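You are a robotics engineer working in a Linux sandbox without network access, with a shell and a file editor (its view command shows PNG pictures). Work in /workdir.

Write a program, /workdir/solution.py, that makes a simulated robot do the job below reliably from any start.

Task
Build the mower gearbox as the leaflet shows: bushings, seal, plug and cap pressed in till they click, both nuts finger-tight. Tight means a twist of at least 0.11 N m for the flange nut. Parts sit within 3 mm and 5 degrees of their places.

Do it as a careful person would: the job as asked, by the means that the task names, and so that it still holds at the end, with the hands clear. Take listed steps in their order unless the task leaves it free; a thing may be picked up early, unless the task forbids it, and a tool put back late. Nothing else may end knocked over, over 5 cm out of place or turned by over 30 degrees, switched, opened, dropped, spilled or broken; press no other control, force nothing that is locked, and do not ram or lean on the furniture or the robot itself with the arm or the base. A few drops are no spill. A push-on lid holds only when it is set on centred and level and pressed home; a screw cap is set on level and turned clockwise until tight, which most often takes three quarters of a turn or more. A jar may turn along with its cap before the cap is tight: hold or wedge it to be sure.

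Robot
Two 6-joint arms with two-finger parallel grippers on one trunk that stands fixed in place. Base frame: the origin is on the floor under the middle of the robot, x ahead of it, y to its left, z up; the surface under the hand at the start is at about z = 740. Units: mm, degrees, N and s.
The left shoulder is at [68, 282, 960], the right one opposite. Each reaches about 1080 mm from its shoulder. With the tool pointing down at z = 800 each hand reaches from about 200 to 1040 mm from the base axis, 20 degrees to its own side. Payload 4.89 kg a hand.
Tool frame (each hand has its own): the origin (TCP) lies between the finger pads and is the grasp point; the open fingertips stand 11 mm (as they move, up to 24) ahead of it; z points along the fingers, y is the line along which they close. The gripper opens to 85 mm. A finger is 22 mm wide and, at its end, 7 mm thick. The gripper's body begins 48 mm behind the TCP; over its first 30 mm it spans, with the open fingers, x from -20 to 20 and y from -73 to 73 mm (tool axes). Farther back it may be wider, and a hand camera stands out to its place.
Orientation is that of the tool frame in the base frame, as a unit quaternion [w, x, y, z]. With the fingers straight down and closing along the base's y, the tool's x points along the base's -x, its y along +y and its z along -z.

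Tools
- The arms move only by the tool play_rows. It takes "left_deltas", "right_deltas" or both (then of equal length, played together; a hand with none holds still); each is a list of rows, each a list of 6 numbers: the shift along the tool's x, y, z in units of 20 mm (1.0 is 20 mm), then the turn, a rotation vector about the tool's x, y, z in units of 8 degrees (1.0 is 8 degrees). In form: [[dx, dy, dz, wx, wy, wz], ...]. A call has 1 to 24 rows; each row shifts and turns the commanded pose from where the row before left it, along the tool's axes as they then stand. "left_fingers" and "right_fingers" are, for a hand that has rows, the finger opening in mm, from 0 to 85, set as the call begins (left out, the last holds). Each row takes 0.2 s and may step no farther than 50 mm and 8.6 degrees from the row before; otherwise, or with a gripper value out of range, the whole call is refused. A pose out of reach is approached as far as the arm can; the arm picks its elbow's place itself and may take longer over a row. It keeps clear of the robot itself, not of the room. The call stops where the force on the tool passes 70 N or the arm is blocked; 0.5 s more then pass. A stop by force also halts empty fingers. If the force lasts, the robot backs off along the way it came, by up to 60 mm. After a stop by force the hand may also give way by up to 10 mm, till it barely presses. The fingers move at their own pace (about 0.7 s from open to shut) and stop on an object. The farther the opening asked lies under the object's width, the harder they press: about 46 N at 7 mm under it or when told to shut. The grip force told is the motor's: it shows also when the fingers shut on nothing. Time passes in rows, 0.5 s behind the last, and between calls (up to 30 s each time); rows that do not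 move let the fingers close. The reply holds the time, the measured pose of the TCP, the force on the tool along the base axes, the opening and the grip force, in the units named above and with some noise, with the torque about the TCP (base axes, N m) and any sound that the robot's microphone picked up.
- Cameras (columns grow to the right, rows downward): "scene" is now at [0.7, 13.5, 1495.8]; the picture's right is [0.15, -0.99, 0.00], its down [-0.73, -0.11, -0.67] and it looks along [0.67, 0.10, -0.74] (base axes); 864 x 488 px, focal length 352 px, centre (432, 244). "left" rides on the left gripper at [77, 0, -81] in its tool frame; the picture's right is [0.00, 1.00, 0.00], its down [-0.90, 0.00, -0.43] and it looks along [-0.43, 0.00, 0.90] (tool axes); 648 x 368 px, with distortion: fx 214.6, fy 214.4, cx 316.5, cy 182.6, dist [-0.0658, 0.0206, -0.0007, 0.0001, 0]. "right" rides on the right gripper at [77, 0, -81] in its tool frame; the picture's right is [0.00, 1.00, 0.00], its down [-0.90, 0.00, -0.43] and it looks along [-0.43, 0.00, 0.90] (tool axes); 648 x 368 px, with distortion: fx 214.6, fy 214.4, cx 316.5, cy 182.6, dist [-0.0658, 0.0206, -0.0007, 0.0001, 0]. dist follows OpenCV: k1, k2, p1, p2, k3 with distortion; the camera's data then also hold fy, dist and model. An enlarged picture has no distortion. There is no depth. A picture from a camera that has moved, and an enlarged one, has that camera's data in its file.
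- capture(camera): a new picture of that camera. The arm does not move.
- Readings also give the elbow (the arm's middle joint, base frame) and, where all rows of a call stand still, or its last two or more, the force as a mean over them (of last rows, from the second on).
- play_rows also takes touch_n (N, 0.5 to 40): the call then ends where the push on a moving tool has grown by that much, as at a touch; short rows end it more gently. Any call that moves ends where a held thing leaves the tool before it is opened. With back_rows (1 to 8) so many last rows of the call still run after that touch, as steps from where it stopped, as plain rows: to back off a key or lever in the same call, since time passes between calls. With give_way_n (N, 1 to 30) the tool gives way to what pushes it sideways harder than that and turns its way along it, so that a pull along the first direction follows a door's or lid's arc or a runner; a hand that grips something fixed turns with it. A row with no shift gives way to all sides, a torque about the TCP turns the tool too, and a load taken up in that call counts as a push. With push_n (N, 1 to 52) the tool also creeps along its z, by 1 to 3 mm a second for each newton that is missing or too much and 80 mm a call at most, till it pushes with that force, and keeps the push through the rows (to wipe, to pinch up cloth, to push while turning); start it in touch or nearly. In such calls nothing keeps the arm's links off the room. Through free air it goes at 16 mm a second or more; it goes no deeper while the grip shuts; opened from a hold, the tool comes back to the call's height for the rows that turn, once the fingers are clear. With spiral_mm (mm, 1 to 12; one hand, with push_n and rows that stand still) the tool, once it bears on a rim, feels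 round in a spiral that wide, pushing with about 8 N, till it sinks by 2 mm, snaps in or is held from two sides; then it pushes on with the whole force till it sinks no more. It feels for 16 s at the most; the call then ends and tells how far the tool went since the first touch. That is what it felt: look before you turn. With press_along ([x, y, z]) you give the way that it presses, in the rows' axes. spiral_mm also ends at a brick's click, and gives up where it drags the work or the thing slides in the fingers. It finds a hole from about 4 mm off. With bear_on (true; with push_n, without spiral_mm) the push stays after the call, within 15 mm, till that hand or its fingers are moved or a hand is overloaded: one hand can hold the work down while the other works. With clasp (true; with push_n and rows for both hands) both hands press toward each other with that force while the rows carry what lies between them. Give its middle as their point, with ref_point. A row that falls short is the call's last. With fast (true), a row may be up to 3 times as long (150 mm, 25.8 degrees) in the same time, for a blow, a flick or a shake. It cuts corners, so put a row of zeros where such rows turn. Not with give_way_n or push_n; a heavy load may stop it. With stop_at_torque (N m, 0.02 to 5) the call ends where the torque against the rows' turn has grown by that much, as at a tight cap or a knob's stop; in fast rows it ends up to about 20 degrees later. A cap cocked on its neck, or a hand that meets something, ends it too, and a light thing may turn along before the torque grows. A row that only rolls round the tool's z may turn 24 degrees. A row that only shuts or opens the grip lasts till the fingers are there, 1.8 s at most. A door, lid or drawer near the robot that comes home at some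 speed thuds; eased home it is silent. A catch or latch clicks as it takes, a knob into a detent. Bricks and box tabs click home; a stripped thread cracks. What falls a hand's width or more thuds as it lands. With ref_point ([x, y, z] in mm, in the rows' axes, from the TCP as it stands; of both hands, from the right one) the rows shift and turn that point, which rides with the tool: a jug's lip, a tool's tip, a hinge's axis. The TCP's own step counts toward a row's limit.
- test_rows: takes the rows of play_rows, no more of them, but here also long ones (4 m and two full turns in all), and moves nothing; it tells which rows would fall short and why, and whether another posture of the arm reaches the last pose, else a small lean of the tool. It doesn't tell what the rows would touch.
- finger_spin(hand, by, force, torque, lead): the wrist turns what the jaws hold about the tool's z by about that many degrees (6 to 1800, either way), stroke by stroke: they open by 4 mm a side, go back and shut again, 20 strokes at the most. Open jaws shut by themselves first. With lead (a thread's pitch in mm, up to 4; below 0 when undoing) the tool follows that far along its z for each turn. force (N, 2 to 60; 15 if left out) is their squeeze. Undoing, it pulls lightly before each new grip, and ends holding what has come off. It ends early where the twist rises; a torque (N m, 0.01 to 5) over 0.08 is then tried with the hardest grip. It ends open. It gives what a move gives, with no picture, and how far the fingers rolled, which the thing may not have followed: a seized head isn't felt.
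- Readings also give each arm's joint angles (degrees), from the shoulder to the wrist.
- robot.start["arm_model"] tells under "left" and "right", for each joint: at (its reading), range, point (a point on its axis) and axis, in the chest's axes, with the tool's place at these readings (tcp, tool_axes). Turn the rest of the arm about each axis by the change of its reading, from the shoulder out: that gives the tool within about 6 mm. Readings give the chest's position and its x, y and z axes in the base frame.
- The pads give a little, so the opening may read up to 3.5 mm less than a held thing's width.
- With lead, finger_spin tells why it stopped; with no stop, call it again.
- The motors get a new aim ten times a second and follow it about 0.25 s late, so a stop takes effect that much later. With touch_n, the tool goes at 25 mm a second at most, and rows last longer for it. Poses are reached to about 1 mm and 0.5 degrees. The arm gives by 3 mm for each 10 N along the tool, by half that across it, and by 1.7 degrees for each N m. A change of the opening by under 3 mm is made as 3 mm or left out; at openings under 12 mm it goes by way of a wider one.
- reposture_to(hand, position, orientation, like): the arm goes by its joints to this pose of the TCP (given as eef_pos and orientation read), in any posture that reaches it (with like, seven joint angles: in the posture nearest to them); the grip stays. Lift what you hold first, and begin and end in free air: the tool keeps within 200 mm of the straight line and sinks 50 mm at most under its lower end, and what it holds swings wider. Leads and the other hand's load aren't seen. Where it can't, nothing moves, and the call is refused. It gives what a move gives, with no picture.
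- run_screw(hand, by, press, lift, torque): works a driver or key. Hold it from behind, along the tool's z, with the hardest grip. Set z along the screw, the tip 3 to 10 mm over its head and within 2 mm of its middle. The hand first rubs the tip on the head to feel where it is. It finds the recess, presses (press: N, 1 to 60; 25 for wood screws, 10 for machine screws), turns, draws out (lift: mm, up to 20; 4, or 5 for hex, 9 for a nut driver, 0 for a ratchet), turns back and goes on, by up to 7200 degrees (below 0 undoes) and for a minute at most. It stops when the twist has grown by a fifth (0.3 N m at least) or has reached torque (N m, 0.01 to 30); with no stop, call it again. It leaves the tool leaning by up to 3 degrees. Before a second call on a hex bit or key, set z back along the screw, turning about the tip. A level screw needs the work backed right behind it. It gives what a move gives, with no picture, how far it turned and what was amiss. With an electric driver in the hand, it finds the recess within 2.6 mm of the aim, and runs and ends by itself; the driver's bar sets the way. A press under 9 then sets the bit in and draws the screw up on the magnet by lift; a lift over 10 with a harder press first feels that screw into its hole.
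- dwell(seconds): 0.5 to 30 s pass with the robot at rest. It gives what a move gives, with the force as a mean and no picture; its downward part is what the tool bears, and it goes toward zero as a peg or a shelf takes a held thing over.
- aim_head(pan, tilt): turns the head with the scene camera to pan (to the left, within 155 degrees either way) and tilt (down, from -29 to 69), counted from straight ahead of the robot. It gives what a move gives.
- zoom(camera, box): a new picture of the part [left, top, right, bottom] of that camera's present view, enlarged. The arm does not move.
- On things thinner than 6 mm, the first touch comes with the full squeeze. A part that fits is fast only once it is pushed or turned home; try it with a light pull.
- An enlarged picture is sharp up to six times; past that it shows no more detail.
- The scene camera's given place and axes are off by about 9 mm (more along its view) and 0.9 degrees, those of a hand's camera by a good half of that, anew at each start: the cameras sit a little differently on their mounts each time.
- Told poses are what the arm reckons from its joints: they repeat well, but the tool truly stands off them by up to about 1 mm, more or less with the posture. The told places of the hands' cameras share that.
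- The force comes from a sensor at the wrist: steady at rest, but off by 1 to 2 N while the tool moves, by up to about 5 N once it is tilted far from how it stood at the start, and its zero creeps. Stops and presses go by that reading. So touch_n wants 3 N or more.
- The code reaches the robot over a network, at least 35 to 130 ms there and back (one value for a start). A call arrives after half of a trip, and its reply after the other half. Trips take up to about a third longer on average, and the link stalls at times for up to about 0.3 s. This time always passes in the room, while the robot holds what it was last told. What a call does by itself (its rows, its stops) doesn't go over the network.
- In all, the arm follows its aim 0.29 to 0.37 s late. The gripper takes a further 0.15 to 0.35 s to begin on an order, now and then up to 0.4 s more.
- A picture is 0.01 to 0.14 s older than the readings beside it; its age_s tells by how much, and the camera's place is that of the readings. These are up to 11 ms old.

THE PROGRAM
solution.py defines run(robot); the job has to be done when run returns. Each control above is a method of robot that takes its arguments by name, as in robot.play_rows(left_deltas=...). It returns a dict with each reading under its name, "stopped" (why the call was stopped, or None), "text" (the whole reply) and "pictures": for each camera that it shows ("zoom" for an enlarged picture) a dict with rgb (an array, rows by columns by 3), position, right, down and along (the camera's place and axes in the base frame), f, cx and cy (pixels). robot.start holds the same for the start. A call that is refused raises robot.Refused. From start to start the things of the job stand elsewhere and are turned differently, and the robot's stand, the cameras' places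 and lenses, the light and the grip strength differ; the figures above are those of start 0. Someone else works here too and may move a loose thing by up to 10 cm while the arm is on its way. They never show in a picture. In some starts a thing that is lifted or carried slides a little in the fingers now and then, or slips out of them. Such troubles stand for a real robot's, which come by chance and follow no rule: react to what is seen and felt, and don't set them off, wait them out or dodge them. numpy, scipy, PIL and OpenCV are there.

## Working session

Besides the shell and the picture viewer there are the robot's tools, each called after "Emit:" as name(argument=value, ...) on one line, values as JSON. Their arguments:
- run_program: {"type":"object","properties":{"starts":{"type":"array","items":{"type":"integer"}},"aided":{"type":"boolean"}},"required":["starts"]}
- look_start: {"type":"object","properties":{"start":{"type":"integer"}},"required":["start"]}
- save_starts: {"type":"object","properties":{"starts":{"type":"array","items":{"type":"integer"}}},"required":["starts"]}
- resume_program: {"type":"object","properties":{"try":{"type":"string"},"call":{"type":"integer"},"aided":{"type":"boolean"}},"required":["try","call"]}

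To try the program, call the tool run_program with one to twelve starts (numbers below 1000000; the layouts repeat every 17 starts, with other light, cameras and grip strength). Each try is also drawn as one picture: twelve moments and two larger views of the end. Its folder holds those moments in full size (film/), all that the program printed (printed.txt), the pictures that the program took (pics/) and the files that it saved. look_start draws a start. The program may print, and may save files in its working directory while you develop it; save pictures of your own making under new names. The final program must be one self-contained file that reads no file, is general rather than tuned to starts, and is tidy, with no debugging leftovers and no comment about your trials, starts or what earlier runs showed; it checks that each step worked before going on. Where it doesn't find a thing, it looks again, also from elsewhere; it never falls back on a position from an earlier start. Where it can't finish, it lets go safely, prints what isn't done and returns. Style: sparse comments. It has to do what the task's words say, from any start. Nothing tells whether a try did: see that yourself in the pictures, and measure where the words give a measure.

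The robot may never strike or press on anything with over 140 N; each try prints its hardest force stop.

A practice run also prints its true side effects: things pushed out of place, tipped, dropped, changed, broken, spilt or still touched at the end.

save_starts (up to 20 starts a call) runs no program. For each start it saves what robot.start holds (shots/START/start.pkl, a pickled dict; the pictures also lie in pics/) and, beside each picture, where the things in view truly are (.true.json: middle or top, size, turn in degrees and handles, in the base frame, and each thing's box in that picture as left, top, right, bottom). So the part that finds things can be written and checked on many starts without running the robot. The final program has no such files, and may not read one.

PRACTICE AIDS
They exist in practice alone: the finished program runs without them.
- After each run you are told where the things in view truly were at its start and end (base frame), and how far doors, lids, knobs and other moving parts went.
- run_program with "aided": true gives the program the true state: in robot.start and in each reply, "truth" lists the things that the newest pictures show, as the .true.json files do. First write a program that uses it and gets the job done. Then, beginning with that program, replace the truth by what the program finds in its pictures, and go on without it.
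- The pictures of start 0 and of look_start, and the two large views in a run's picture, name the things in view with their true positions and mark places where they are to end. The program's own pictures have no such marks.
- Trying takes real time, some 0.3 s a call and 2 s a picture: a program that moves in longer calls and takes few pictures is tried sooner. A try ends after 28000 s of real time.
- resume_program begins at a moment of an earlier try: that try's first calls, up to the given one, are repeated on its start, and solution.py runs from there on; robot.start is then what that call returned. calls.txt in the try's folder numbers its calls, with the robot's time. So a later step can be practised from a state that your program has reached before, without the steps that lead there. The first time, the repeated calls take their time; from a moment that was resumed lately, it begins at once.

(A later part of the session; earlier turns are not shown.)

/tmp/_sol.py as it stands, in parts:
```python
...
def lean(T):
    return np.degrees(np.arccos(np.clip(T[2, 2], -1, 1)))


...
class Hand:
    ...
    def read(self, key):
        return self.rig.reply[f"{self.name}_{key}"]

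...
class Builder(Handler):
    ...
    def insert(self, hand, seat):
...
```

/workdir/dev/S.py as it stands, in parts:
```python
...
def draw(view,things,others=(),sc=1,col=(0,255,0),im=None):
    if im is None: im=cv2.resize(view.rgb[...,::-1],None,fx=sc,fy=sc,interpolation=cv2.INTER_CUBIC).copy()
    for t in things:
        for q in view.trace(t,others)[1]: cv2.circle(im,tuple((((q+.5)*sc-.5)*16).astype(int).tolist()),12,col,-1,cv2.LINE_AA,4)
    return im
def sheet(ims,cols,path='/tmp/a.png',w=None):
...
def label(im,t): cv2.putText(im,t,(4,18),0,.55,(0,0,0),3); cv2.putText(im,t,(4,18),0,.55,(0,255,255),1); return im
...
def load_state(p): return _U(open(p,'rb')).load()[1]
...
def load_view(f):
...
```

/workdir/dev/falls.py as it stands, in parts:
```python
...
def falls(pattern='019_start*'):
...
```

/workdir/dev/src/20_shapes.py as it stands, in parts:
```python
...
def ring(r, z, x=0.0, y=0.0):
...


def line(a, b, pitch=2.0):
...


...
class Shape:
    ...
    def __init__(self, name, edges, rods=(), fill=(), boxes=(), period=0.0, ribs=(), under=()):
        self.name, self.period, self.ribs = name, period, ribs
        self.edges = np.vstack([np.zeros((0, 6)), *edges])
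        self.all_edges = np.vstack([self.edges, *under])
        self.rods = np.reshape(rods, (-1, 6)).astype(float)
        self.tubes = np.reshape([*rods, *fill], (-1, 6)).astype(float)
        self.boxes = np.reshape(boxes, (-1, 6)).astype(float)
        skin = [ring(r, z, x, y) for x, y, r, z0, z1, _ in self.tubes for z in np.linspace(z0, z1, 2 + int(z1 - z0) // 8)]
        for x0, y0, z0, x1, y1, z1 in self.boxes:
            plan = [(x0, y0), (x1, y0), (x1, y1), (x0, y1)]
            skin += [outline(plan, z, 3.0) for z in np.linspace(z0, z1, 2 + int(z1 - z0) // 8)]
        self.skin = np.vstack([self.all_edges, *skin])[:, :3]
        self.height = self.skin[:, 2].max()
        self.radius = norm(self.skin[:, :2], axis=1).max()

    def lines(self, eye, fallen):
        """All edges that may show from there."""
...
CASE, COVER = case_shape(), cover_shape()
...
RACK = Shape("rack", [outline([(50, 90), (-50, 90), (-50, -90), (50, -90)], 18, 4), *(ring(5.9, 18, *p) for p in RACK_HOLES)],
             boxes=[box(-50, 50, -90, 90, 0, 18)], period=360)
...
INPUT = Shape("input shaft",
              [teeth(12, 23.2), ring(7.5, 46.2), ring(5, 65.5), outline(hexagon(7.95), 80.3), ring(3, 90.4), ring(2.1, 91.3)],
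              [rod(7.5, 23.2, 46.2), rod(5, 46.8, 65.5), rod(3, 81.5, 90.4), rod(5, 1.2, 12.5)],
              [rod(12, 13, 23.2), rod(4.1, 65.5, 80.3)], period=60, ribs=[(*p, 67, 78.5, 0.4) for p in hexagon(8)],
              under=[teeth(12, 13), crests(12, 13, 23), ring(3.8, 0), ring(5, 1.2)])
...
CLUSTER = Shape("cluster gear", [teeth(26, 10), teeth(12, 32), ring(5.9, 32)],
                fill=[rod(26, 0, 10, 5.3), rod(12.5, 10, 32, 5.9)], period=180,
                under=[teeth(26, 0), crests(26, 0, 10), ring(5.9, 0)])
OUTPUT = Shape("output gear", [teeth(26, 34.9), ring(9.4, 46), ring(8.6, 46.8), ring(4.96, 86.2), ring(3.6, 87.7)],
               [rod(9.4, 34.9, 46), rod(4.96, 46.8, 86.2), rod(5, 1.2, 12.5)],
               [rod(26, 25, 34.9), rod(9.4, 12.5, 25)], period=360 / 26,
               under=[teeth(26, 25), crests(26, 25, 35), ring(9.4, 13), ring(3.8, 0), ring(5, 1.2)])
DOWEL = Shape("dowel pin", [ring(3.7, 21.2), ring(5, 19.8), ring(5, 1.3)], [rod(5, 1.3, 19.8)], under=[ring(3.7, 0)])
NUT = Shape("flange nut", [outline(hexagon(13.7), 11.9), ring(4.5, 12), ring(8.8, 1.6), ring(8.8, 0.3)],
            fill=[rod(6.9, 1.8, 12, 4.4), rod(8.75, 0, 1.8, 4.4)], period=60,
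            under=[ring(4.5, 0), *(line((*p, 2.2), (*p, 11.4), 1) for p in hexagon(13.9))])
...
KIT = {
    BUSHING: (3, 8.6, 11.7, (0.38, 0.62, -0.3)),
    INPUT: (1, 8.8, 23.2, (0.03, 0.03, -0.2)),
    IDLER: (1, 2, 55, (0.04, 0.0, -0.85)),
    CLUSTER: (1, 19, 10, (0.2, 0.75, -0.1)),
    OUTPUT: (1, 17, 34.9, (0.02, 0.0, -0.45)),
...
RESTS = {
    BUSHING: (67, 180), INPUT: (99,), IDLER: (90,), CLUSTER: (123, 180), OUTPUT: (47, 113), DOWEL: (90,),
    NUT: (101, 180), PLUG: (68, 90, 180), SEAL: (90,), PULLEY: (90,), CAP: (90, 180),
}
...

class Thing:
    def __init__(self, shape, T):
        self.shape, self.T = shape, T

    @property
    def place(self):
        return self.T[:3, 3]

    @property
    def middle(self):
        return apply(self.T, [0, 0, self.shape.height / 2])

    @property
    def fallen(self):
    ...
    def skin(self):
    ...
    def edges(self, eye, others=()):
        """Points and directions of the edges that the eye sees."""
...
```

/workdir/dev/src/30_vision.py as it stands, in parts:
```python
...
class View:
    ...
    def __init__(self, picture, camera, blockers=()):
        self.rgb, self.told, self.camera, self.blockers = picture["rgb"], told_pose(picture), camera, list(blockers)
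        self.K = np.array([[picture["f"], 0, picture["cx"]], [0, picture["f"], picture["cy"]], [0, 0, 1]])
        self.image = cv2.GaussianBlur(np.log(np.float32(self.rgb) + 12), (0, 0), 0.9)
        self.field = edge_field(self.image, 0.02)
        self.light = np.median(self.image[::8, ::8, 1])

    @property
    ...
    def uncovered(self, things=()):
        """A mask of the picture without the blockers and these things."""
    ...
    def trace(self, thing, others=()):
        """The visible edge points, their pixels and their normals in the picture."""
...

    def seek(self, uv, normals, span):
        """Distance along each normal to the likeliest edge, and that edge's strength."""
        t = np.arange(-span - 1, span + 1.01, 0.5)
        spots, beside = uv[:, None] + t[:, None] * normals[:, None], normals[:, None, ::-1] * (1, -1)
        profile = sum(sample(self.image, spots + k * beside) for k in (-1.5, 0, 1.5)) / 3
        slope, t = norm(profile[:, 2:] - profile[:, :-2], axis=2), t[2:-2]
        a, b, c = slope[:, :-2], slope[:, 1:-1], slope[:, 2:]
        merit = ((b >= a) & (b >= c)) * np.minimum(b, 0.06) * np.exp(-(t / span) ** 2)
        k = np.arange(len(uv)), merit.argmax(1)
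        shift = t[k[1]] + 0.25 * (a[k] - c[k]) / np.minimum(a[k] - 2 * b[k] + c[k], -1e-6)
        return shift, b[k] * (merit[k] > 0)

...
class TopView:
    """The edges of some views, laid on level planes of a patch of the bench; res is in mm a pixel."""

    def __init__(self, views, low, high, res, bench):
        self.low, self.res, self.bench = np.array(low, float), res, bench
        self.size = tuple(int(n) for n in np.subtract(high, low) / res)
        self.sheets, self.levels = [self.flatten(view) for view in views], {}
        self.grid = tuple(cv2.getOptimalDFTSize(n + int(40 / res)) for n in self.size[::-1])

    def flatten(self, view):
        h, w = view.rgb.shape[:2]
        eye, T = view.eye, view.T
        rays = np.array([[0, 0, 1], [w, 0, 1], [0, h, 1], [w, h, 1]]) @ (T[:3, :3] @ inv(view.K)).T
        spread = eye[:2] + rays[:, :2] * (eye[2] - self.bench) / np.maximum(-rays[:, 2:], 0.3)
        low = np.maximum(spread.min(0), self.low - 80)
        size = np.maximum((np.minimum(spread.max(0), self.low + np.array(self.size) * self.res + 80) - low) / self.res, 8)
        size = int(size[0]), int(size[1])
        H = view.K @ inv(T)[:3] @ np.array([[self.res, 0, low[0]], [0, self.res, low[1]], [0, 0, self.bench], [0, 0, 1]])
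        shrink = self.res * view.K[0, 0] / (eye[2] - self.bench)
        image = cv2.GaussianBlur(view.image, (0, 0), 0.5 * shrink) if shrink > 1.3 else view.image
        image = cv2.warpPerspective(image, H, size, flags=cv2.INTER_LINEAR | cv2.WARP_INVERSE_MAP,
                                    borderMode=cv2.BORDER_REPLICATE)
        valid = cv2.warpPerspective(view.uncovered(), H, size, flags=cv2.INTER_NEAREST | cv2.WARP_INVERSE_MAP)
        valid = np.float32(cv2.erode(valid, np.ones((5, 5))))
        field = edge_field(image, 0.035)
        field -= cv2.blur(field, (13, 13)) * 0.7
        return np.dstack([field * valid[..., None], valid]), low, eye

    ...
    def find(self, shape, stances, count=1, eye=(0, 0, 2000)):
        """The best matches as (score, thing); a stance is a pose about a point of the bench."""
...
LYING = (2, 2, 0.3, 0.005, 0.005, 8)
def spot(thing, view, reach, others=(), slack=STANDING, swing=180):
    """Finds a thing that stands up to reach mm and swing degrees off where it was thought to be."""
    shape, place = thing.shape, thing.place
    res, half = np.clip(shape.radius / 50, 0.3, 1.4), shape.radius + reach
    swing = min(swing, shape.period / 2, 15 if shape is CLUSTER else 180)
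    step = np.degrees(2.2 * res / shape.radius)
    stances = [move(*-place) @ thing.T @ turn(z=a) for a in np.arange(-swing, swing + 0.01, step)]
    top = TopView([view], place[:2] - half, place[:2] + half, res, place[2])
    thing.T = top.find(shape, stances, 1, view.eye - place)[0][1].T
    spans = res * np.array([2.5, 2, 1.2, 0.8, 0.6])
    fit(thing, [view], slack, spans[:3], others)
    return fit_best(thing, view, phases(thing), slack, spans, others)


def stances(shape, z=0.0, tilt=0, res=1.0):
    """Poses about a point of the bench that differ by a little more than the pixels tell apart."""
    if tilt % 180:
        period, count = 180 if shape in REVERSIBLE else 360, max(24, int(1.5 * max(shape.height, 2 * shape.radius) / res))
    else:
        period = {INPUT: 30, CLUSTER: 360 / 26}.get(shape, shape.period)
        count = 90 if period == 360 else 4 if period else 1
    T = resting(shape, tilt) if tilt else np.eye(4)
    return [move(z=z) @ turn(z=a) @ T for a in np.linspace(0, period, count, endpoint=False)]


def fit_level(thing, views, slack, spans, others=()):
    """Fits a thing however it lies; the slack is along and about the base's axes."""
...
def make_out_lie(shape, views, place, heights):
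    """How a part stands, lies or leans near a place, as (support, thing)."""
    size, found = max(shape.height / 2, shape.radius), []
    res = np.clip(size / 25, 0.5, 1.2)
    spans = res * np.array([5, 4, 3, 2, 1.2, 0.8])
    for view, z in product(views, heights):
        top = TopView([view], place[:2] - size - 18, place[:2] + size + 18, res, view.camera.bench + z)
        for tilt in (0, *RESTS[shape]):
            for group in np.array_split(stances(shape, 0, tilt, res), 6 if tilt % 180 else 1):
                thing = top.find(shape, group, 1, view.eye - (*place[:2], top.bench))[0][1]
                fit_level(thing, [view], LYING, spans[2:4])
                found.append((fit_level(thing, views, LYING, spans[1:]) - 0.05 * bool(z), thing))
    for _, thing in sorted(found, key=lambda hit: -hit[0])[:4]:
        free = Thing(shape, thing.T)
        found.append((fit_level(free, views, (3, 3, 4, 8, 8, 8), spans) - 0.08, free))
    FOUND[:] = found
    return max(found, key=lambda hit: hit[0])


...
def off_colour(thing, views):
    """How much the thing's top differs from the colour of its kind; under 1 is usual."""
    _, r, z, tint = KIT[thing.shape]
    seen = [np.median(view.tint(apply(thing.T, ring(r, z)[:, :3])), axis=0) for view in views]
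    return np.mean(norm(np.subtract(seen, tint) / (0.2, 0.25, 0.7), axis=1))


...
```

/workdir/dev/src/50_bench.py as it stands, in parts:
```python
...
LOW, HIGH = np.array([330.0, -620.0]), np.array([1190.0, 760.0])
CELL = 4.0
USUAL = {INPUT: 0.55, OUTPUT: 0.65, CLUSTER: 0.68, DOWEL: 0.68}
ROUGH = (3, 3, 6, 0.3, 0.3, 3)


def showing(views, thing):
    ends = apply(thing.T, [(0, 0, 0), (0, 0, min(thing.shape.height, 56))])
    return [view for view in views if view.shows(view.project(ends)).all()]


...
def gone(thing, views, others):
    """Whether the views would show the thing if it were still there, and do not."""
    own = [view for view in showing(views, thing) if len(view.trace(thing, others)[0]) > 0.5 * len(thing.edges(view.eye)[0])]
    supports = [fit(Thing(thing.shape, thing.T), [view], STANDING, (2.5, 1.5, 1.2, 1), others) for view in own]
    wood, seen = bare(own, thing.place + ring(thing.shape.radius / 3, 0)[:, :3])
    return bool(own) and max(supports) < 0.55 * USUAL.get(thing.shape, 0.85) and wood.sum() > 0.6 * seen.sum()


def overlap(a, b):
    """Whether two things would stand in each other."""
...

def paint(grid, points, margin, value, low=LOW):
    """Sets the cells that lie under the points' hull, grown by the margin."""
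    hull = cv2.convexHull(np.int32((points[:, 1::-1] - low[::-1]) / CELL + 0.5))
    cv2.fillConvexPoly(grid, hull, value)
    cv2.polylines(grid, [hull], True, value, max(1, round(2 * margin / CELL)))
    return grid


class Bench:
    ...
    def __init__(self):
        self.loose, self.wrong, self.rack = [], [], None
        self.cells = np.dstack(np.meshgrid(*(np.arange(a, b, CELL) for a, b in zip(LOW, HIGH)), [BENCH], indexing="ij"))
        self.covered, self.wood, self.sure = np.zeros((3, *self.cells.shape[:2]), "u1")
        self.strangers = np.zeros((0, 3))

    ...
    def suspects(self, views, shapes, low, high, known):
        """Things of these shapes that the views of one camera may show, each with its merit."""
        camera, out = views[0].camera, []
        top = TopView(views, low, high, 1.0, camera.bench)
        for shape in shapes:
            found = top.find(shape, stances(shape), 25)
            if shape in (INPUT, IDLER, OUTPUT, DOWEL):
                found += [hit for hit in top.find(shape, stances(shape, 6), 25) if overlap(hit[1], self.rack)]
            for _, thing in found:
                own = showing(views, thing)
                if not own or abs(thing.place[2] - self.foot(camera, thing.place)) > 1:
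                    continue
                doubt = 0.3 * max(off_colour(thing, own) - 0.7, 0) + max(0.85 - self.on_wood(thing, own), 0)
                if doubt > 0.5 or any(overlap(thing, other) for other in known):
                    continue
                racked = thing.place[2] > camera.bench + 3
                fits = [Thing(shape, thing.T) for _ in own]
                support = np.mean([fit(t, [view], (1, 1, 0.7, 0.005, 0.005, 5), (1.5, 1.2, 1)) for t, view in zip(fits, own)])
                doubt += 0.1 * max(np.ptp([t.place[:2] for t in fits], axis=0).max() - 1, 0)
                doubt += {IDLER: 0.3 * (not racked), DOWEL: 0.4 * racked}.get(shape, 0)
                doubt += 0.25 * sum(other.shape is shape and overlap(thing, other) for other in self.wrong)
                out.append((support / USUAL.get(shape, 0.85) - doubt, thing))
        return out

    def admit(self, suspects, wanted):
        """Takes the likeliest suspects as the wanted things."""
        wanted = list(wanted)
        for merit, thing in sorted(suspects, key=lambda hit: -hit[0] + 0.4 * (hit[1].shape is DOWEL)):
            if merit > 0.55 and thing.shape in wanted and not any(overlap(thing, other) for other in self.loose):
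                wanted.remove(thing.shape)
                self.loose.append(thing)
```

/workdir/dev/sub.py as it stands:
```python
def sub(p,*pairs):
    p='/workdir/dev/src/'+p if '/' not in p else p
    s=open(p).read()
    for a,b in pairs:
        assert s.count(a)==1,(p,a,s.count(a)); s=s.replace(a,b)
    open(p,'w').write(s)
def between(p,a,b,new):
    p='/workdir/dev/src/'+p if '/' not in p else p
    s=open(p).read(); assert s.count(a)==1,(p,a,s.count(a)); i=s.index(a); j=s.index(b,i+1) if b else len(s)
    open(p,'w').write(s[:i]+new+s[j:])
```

```bash
cd /workdir/dev; python3 - <<'E'
exec(open('/workdir/dev/sub.py').read())
sub('20_shapes.py',("        self.radius = norm(self.skin[:, :2], axis=1).max()\n","        self.radius = norm(self.skin[:, :2], axis=1).max()\n        self.size = max(self.height / 2, self.radius)\n"),
('''class Thing:
    def __init__(self, shape, T):
        self.shape, self.T = shape, T
''','''class Thing:
    """A shape at a pose; one that is not sure may stand or lie otherwise and wants a closer look."""

    def __init__(self, shape, T):
        self.shape, self.T, self.sure = shape, T, True
'''))
sub('30_vision.py',("    FOUND[:] = found\n",""),
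("    size, found = max(shape.height / 2, shape.radius), []\n    res = np.clip(size / 25, 0.5, 1.2)\n    spans = res * np.array([5, 4, 3, 2, 1.2, 0.8])\n",
 "    res, half = np.clip(shape.size / 25, 0.5, 1.2), shape.size + 18\n    spans, found = res * np.array([5, 4, 3, 2, 1.2, 0.8]), []\n"),
("place[:2] - size - 18, place[:2] + size + 18","place[:2] - half, place[:2] + half"),
("max(24, int(1.5 * max(shape.height, 2 * shape.radius) / res))","max(24, int(3 * shape.size / res))"),
("def __init__(self, views, low, high, res, bench):","def __init__(self, views, low, high, res, bench, ignore=()):"),
("[self.flatten(view) for view in views]","[self.flatten(view, ignore) for view in views]"),
("def flatten(self, view):","def flatten(self, view, ignore):"),
("cv2.warpPerspective(view.uncovered(), H","cv2.warpPerspective(view.uncovered(ignore), H"),
("ring(r, z)[:, :3])), axis=0) for view","ring(r, z - 2 * thing.fallen)[:, :3])), axis=0) for view"))
sub('50_bench.py',
("ROUGH = (3","USUAL_FALLEN = {INPUT: 0.42, OUTPUT: 0.48, DOWEL: 0.5, NUT: 0.56, CLUSTER: 0.6}\nLEDGES = {RACK: (18,), CASE: (12, 24), COVER: (33,)}\nROUGH = (3"),
("def showing(views, thing):",'''def usual(thing):
    """The support that such a thing has as a rule."""
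    return USUAL_FALLEN.get(thing.shape, 0.7) if thing.fallen else USUAL.get(thing.shape, 0.85)


def showing(views, thing):'''),
("0.55 * USUAL.get(thing.shape, 0.85)","0.55 * usual(thing)"),
("self.covered, self.wood, self.sure = np.zeros((3,","self.covered, self.wood, self.sure, self.clutter = np.zeros((4,"),
('''                doubt += 0.25 * sum(other.shape is shape and overlap(thing, other) for other in self.wrong)
                out.append((support / USUAL.get(shape, 0.85) - doubt, thing))
        return out
''','''                out.append((support / usual(thing) - doubt, thing))
        return out

    def strays(self, views, shape, low, high, known):
        """Places where a part may have come down, on the bench or on a large thing, each with its merit."""
        bench, res, out = views[0].camera.bench, 1.0 if shape.size < 20 else 1.5, []
        floors = [(low, high, 0, known)]
        for large in known:
            for z in LEDGES.get(large.shape, ()):
                plan = large.skin()[:, :2]
                patch = np.maximum(plan.min(0) - shape.size, low), np.minimum(plan.max(0) + shape.size, high)
                floors.append((*patch, round(large.place[2] - bench + z), [t for t in known if t.shape in KIT]))
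        for low, high, z, ignore in floors:
            if (high - low).min() < 2 * shape.size:
                continue
            top = TopView(views, low, high, res, bench + z, ignore)
            for tilt in (0, *RESTS[shape]):
                for _, thing in top.find(shape, stances(shape, 0, tilt, res), 4 if z else 8):
                    own = showing(views, thing)
                    if not own:
                        continue
                    support = np.mean([fit_level(Thing(shape, thing.T), [view], LYING, (2, 1.5, 1.2, 1)) for view in own])
                    cell = np.clip(np.int32((thing.middle[:2] - LOW) / CELL), 0, np.array(self.clutter.shape) - 1)
                    doubt = 0.3 * max(off_colour(thing, own) - 1, 0) + 0.5 * self.clutter[tuple(cell)] + 0.2 * bool(z)
                    out.append((support / usual(thing) - doubt, thing))
        return out
'''),
('''        wanted = list(wanted)
        for merit, thing in sorted(suspects, key=lambda hit: -hit[0] + 0.4 * (hit[1].shape is DOWEL)):
''','''        wanted = list(wanted)
        suspects = [(merit - 0.25 * sum(alike(thing, other) for other in self.wrong), thing) for merit, thing in suspects]
        for merit, thing in sorted(suspects, key=lambda hit: -hit[0] + 0.4 * (hit[1].shape is DOWEL)):
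'''),
('''def paint(grid''','''def alike(a, b):
    return a.shape is b.shape and a.fallen == b.fallen and overlap(a, b)


def paint(grid'''))
E
cat > /tmp/t4.py <<'E'
import sys; sys.path.insert(0,'/workdir/dev')
from falls import *
F=falls(); ims=[]
sel=[int(a) for a in sys.argv[1:]]
for k,f in enumerate(F):
    if not f['true'] or (sel and k not in sel): continue
    vs=[load_view(p) for p in f['wide']]; others=vs[0][2]; vs=[v[0] for v in vs]; tr=f['true']; c=np.array(tr['centre'],float)
    B=load_state(f['dir']+'/state_-1.pkl').bench; B.clutter=cv2.dilate(cv2.medianBlur(B.covered,3),np.ones((3,3))); B.rack=[t for t in others if t.shape is RACK][0]
    P=np.array([float(x) for x in re.search(r'at=\[([^\]]*)\]',f['line'])[1].split()])
    t0=time.time(); out=B.strays(vs,f['shape'],P-220,P+220,others); out.sort(key=lambda h:-h[0])
    out=[h for h in out if not any(overlap(h[1],o) for o in others if o.shape in KIT)]
    prev=[np.array(g['true']['centre']) for g in F[:k] if g['dir']==f['dir'] and g['true']]
    good=[(m,t) for m,t in out if norm(t.middle[:2]-c[:2])<8+f['shape'].size/3]; bad=[(m,t) for m,t in out if norm(t.middle[:2]-c[:2])>=8+f['shape'].size and not any(norm(t.middle[:2]-q[:2])<40 for q in prev)]
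    g=good[0] if good else (0,None); b=bad[0] if bad else (0,None)
    d=lambda h: '%.2f t%3.0f z%2.0f'%(h[0],lean(h[1].T),h[1].skin()[:,2].min()-740) if h[1] else '-'
    print(k,f['name'][:6],tr['tilt'],d(g),'| bad',d(b),'%.0fs'%(time.time()-t0),'<<<<' if g[0]<max(b[0],.55) else '')
    if sel:
        for v in vs: ims.append(label(draw(v,[b[1]] if b[1] else [],col=(0,0,255),im=draw(v,[g[1]] if g[1] else [])),str(k)))
if sel: sheet(ims,2,w=800)
E
python3 /tmp/t4.py | sort -k2,2 | awk '{printf "%-62s | ", $0; if (NR%2==0) print ""}'
```

```text
11 bushin 180 1.10 t180 z 1 | bad 0.72 t180 z 1 1s             | 16 bushin 67 0.83 t 67 z 0 | bad 0.68 t 67 z18 1s              | 
18 bushin 67 - | bad 0.61 t 67 z 0 2s <<<<                     | 44 bushin 180 1.14 t180 z 0 | bad 0.32 t180 z 0 2s             | 
5 bushin 180 1.19 t180 z 0 | bad 0.43 t 67 z18 2s              | 53 bushin 180 1.24 t180 z 0 | bad 0.22 t  0 z32 1s             | 
54 bushin 180 1.16 t180 z 0 | bad 0.21 t180 z 0 1s             | 59 bushin 180 1.08 t180 z 0 | bad 1.09 t180 z 0 2s <<<<        | 
7 bushin 67 0.66 t180 z 0 | bad 0.73 t 67 z18 2s <<<<          | 24 cluste 180 0.52 t180 z 0 | bad 0.11 t123 z 0 1s <<<<        | 
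60 cluste 123 0.39 t123 z 1 | bad 0.25 t123 z 1 2s <<<<        | 8 cluste 122 - | bad 0.00 t123 z 1 1s <<<<                     | 
20 dowel  90 0.90 t 90 z 0 | bad 0.70 t 90 z12 1s              | 22 dowel  90 - | bad 0.60 t  0 z 0 1s <<<<                     | 
3 dowel  90 0.89 t 90 z 0 | bad 0.95 t 90 z 0 1s <<<<          | 30 dowel  90 - | bad 0.47 t 90 z33 1s <<<<                     | 
39 dowel  90 0.81 t 90 z 0 | bad 1.21 t 90 z24 1s <<<<         | 58 dowel  90 0.72 t 90 z 0 | bad 0.78 t 90 z32 1s <<<<         | 
61 dowel  90 1.08 t 90 z 0 | bad 0.50 t 90 z32 1s              | 13 flange 101 0.84 t180 z 0 | bad 0.39 t180 z 0 1s             | 
2 flange 101 0.92 t180 z 1 | bad 0.49 t101 z 1 1s              | 28 flange 101 0.96 t180 z 1 | bad 0.40 t180 z 1 1s             | 
42 flange 101 0.82 t180 z 0 | bad 0.32 t180 z 0 1s             | 17 idler  90 1.01 t 90 z 0 | bad 0.34 t 90 z 0 1s              | 
25 idler  90 1.03 t 90 z 1 | bad 0.42 t 90 z12 1s              | 38 idler  0 -0.37 t  0 z18 | bad 0.31 t 90 z 0 1s <<<<         | 
6 idler  90 1.00 t 90 z 0 | bad 0.44 t 90 z33 1s               | 62 idler  90 1.08 t 90 z 0 | bad 0.20 t 90 z 0 1s              | 
12 input  99 0.97 t 99 z 0 | bad 0.51 t 99 z12 2s              | 21 input  105 0.58 t 99 z12 | bad 0.24 t 99 z12 3s             | 
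27 input  99 0.93 t 99 z 1 | bad 0.51 t 99 z24 2s              | 52 input  99 0.91 t 99 z 0 | bad 0.34 t 99 z 0 3s              | 
0 oil se 90 -0.04 t  0 z 1 | bad 0.02 t  0 z 1 2s <<<<         | 26 oil se 90 0.13 t  0 z 1 | bad 0.09 t 90 z 1 2s <<<<         | 
55 oil se 90 0.41 t  0 z 0 | bad 0.31 t 90 z 0 1s <<<<         | 15 output 47 0.13 t 47 z 0 | bad 0.08 t  0 z 0 3s <<<<         | 
4 output 113 - | bad 0.32 t 47 z 0 4s <<<<                     | 43 output 113 - | bad 0.29 t113 z 0 3s <<<<                    | 
57 output 113 - | bad 0.17 t113 z32 6s <<<<                    | 23 pulley 90 0.99 t 90 z 0 | bad 0.30 t 90 z 0 1s              | 
9 pulley 13 - | bad 0.41 t 90 z12 1s <<<<                      | 10 vent p 90 0.87 t180 z 1 | bad 0.79 t180 z33 2s              | 
14 vent p 68 0.93 t 68 z 0 | bad 0.72 t180 z33 2s              | 29 vent p 90 0.58 t  0 z 1 | bad 0.57 t180 z33 1s              | 
41 vent p 90 0.70 t 90 z 0 | bad 0.69 t180 z33 3s              | 64 vent p 180 1.14 t180 z 0 | bad 0.56 t 90 z 0 2s             | 
```

```bash
cd /workdir/dev; python3 /tmp/t4.py 26 4 22 18 39 >/dev/null
```

```text
(no output)
```

View /tmp/a.png

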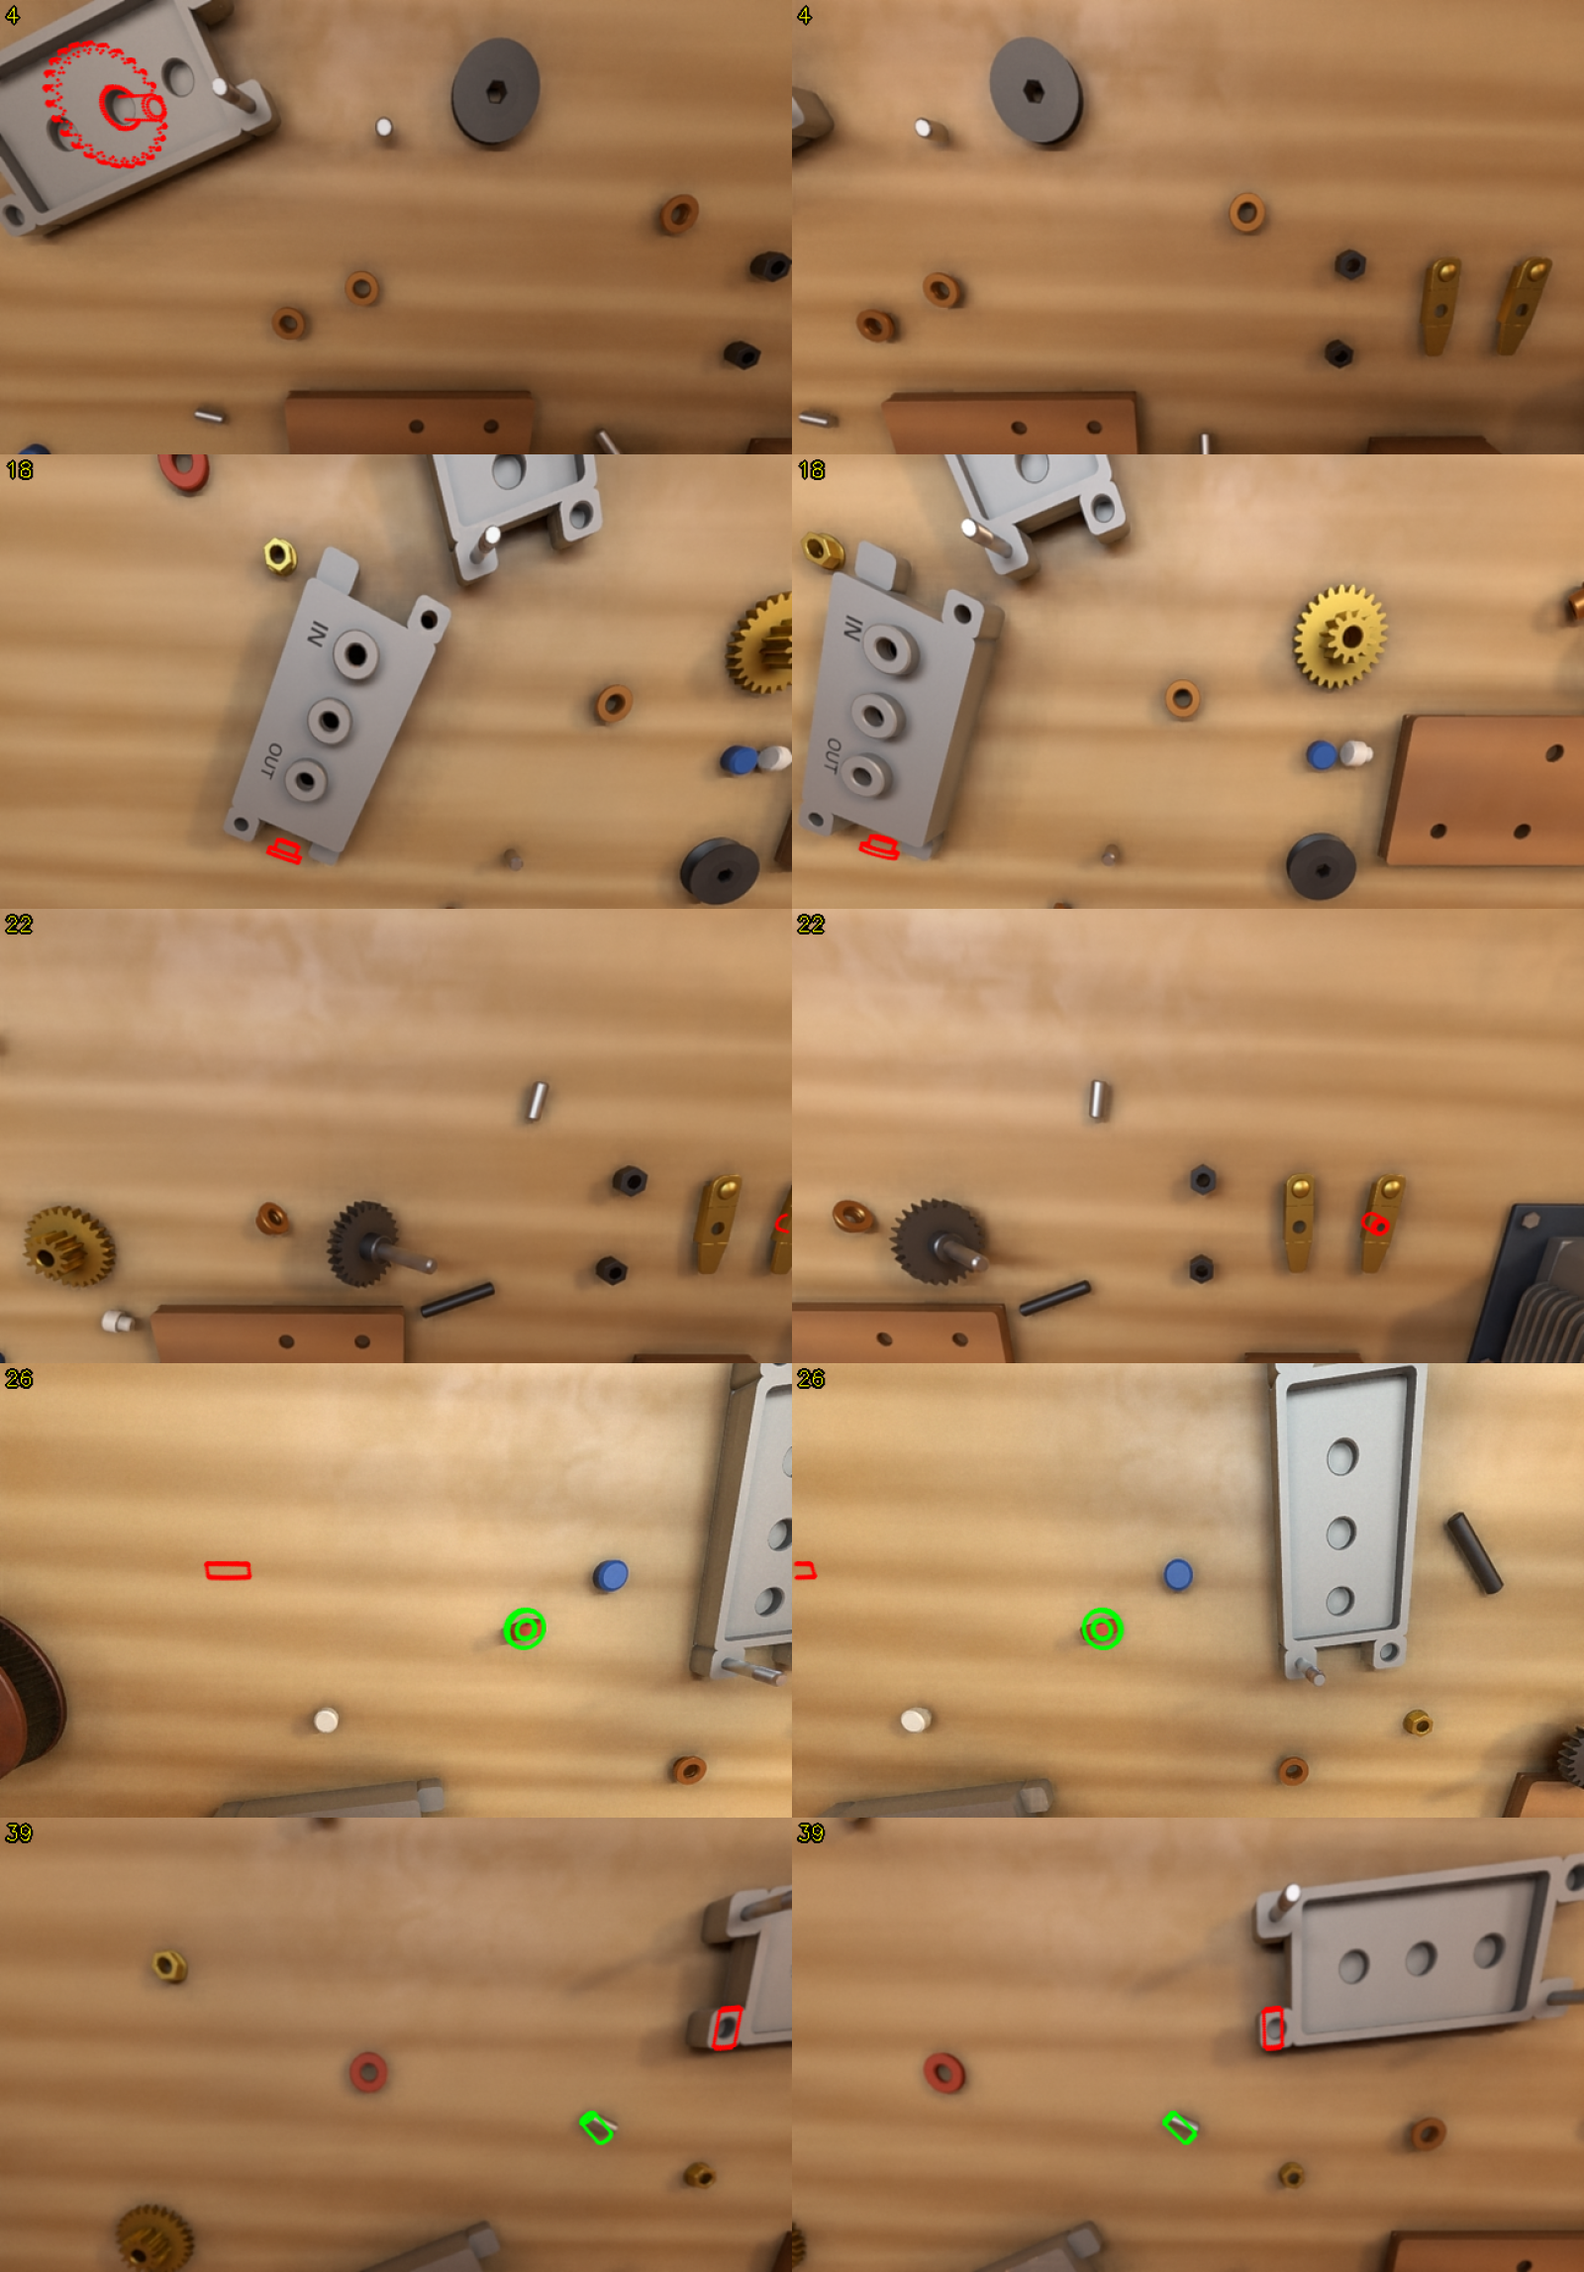

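```bash
cd /workdir/dev; cat > /tmp/t5.py <<'E'
import sys; sys.path.insert(0,'/workdir/dev')
from falls import *
F=falls(); ims=[]
for k in (26,22,60):
    f=F[k]; vs=[load_view(p) for p in f['wide']]; others=vs[0][2]; vs=[v[0] for v in vs]; tr=f['true']; c=np.array(tr['centre'],float); sh=f['shape']
    top=TopView(vs,c[:2]-100,c[:2]+100,1.0,vs[0].camera.bench,others)
    st=stances(sh,0,RESTS[sh][0],1.0); print(k,len(st),len(Thing(sh,st[0]).edges(np.array([0,0,2000.]))[0]))
    print([(round(s,2),(t.middle-c).round()[:2].tolist()) for s,t in top.find(sh,st,4)])
    s,t=make_out_lie(sh,vs,c,(0,)); print(s,t.middle-c,lean(t.T),off_colour(t,vs))
E
python3 /tmp/t5.py
```

```text
26 36 332
[(0.33, [-6.0, -2.0]), (0.22, [14.0, -6.0]), (0.21, [-26.0, 73.0]), (0.2, [-27.0, 23.0])]
0.6592844926370771 [1.25 0.05 0.97] 90.00002148103268 0.8535797208776508
22 31 120
[(0.41, [47.0, 67.0]), (0.33, [2.0, 3.0]), (0.26, [91.0, -73.0]), (0.23, [81.0, -72.0])]
0.3795715124686858 [0.79 2.95 0.43] 89.99999679925196 1.0970318754330586
60 82 401
[(0.07, [0.0, -1.0]), (0.04, [-13.0, 28.0]), (0.04, [-24.0, 59.0]), (0.03, [17.0, -27.0])]
0.3740489826445976 [ 0.57 -0.29  1.58] 122.99995178335863 1.2999970426284593
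```

```bash
cd /workdir/dev; python3 - <<'E'
exec(open('/workdir/dev/sub.py').read())
sub('30_vision.py',
('''        self.light = np.median(self.image[::8, ::8, 1])
''','''        self.light = np.median(self.image[::8, ::8, 1])
'''),
('''    def seek(self''','''    def forget(self, things):
        """Wipes out the edges that these things account for."""
        keep = self.uncovered([thing for thing in things if thing.shape in KIT])
        for thing in things:
            for point, uv, normal in zip(*self.trace(thing, things)):
                scale = self.K[0, 0] / norm(point - self.eye)
                ends = np.int32(uv + 0.5 + np.outer((2, -2), normal[::-1] * (scale, -scale)))
                cv2.line(keep, *ends.tolist(), 0, int(2 * scale + 2))
        self.field = self.field * keep[..., None]

    def seek(self'''))
E
cat > /tmp/t6.py <<'E'
import sys; sys.path.insert(0,'/workdir/dev')
from falls import *
F=falls(); ims=[]
for k in [int(a) for a in sys.argv[1:]]:
    f=F[k]; vs=[load_view(p) for p in f['wide']]; others=vs[0][2]; vs=[v[0] for v in vs]
    v=vs[0]; v.forget(others); m=norm(v.field,axis=2)
    ims+=[v.rgb[...,::-1].copy(),cv2.cvtColor(np.uint8(255*m**2),8)]
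sheet(ims,2,w=760)
E
python3 /tmp/t6.py 21 39 12 0
```

```text
(no output)
```

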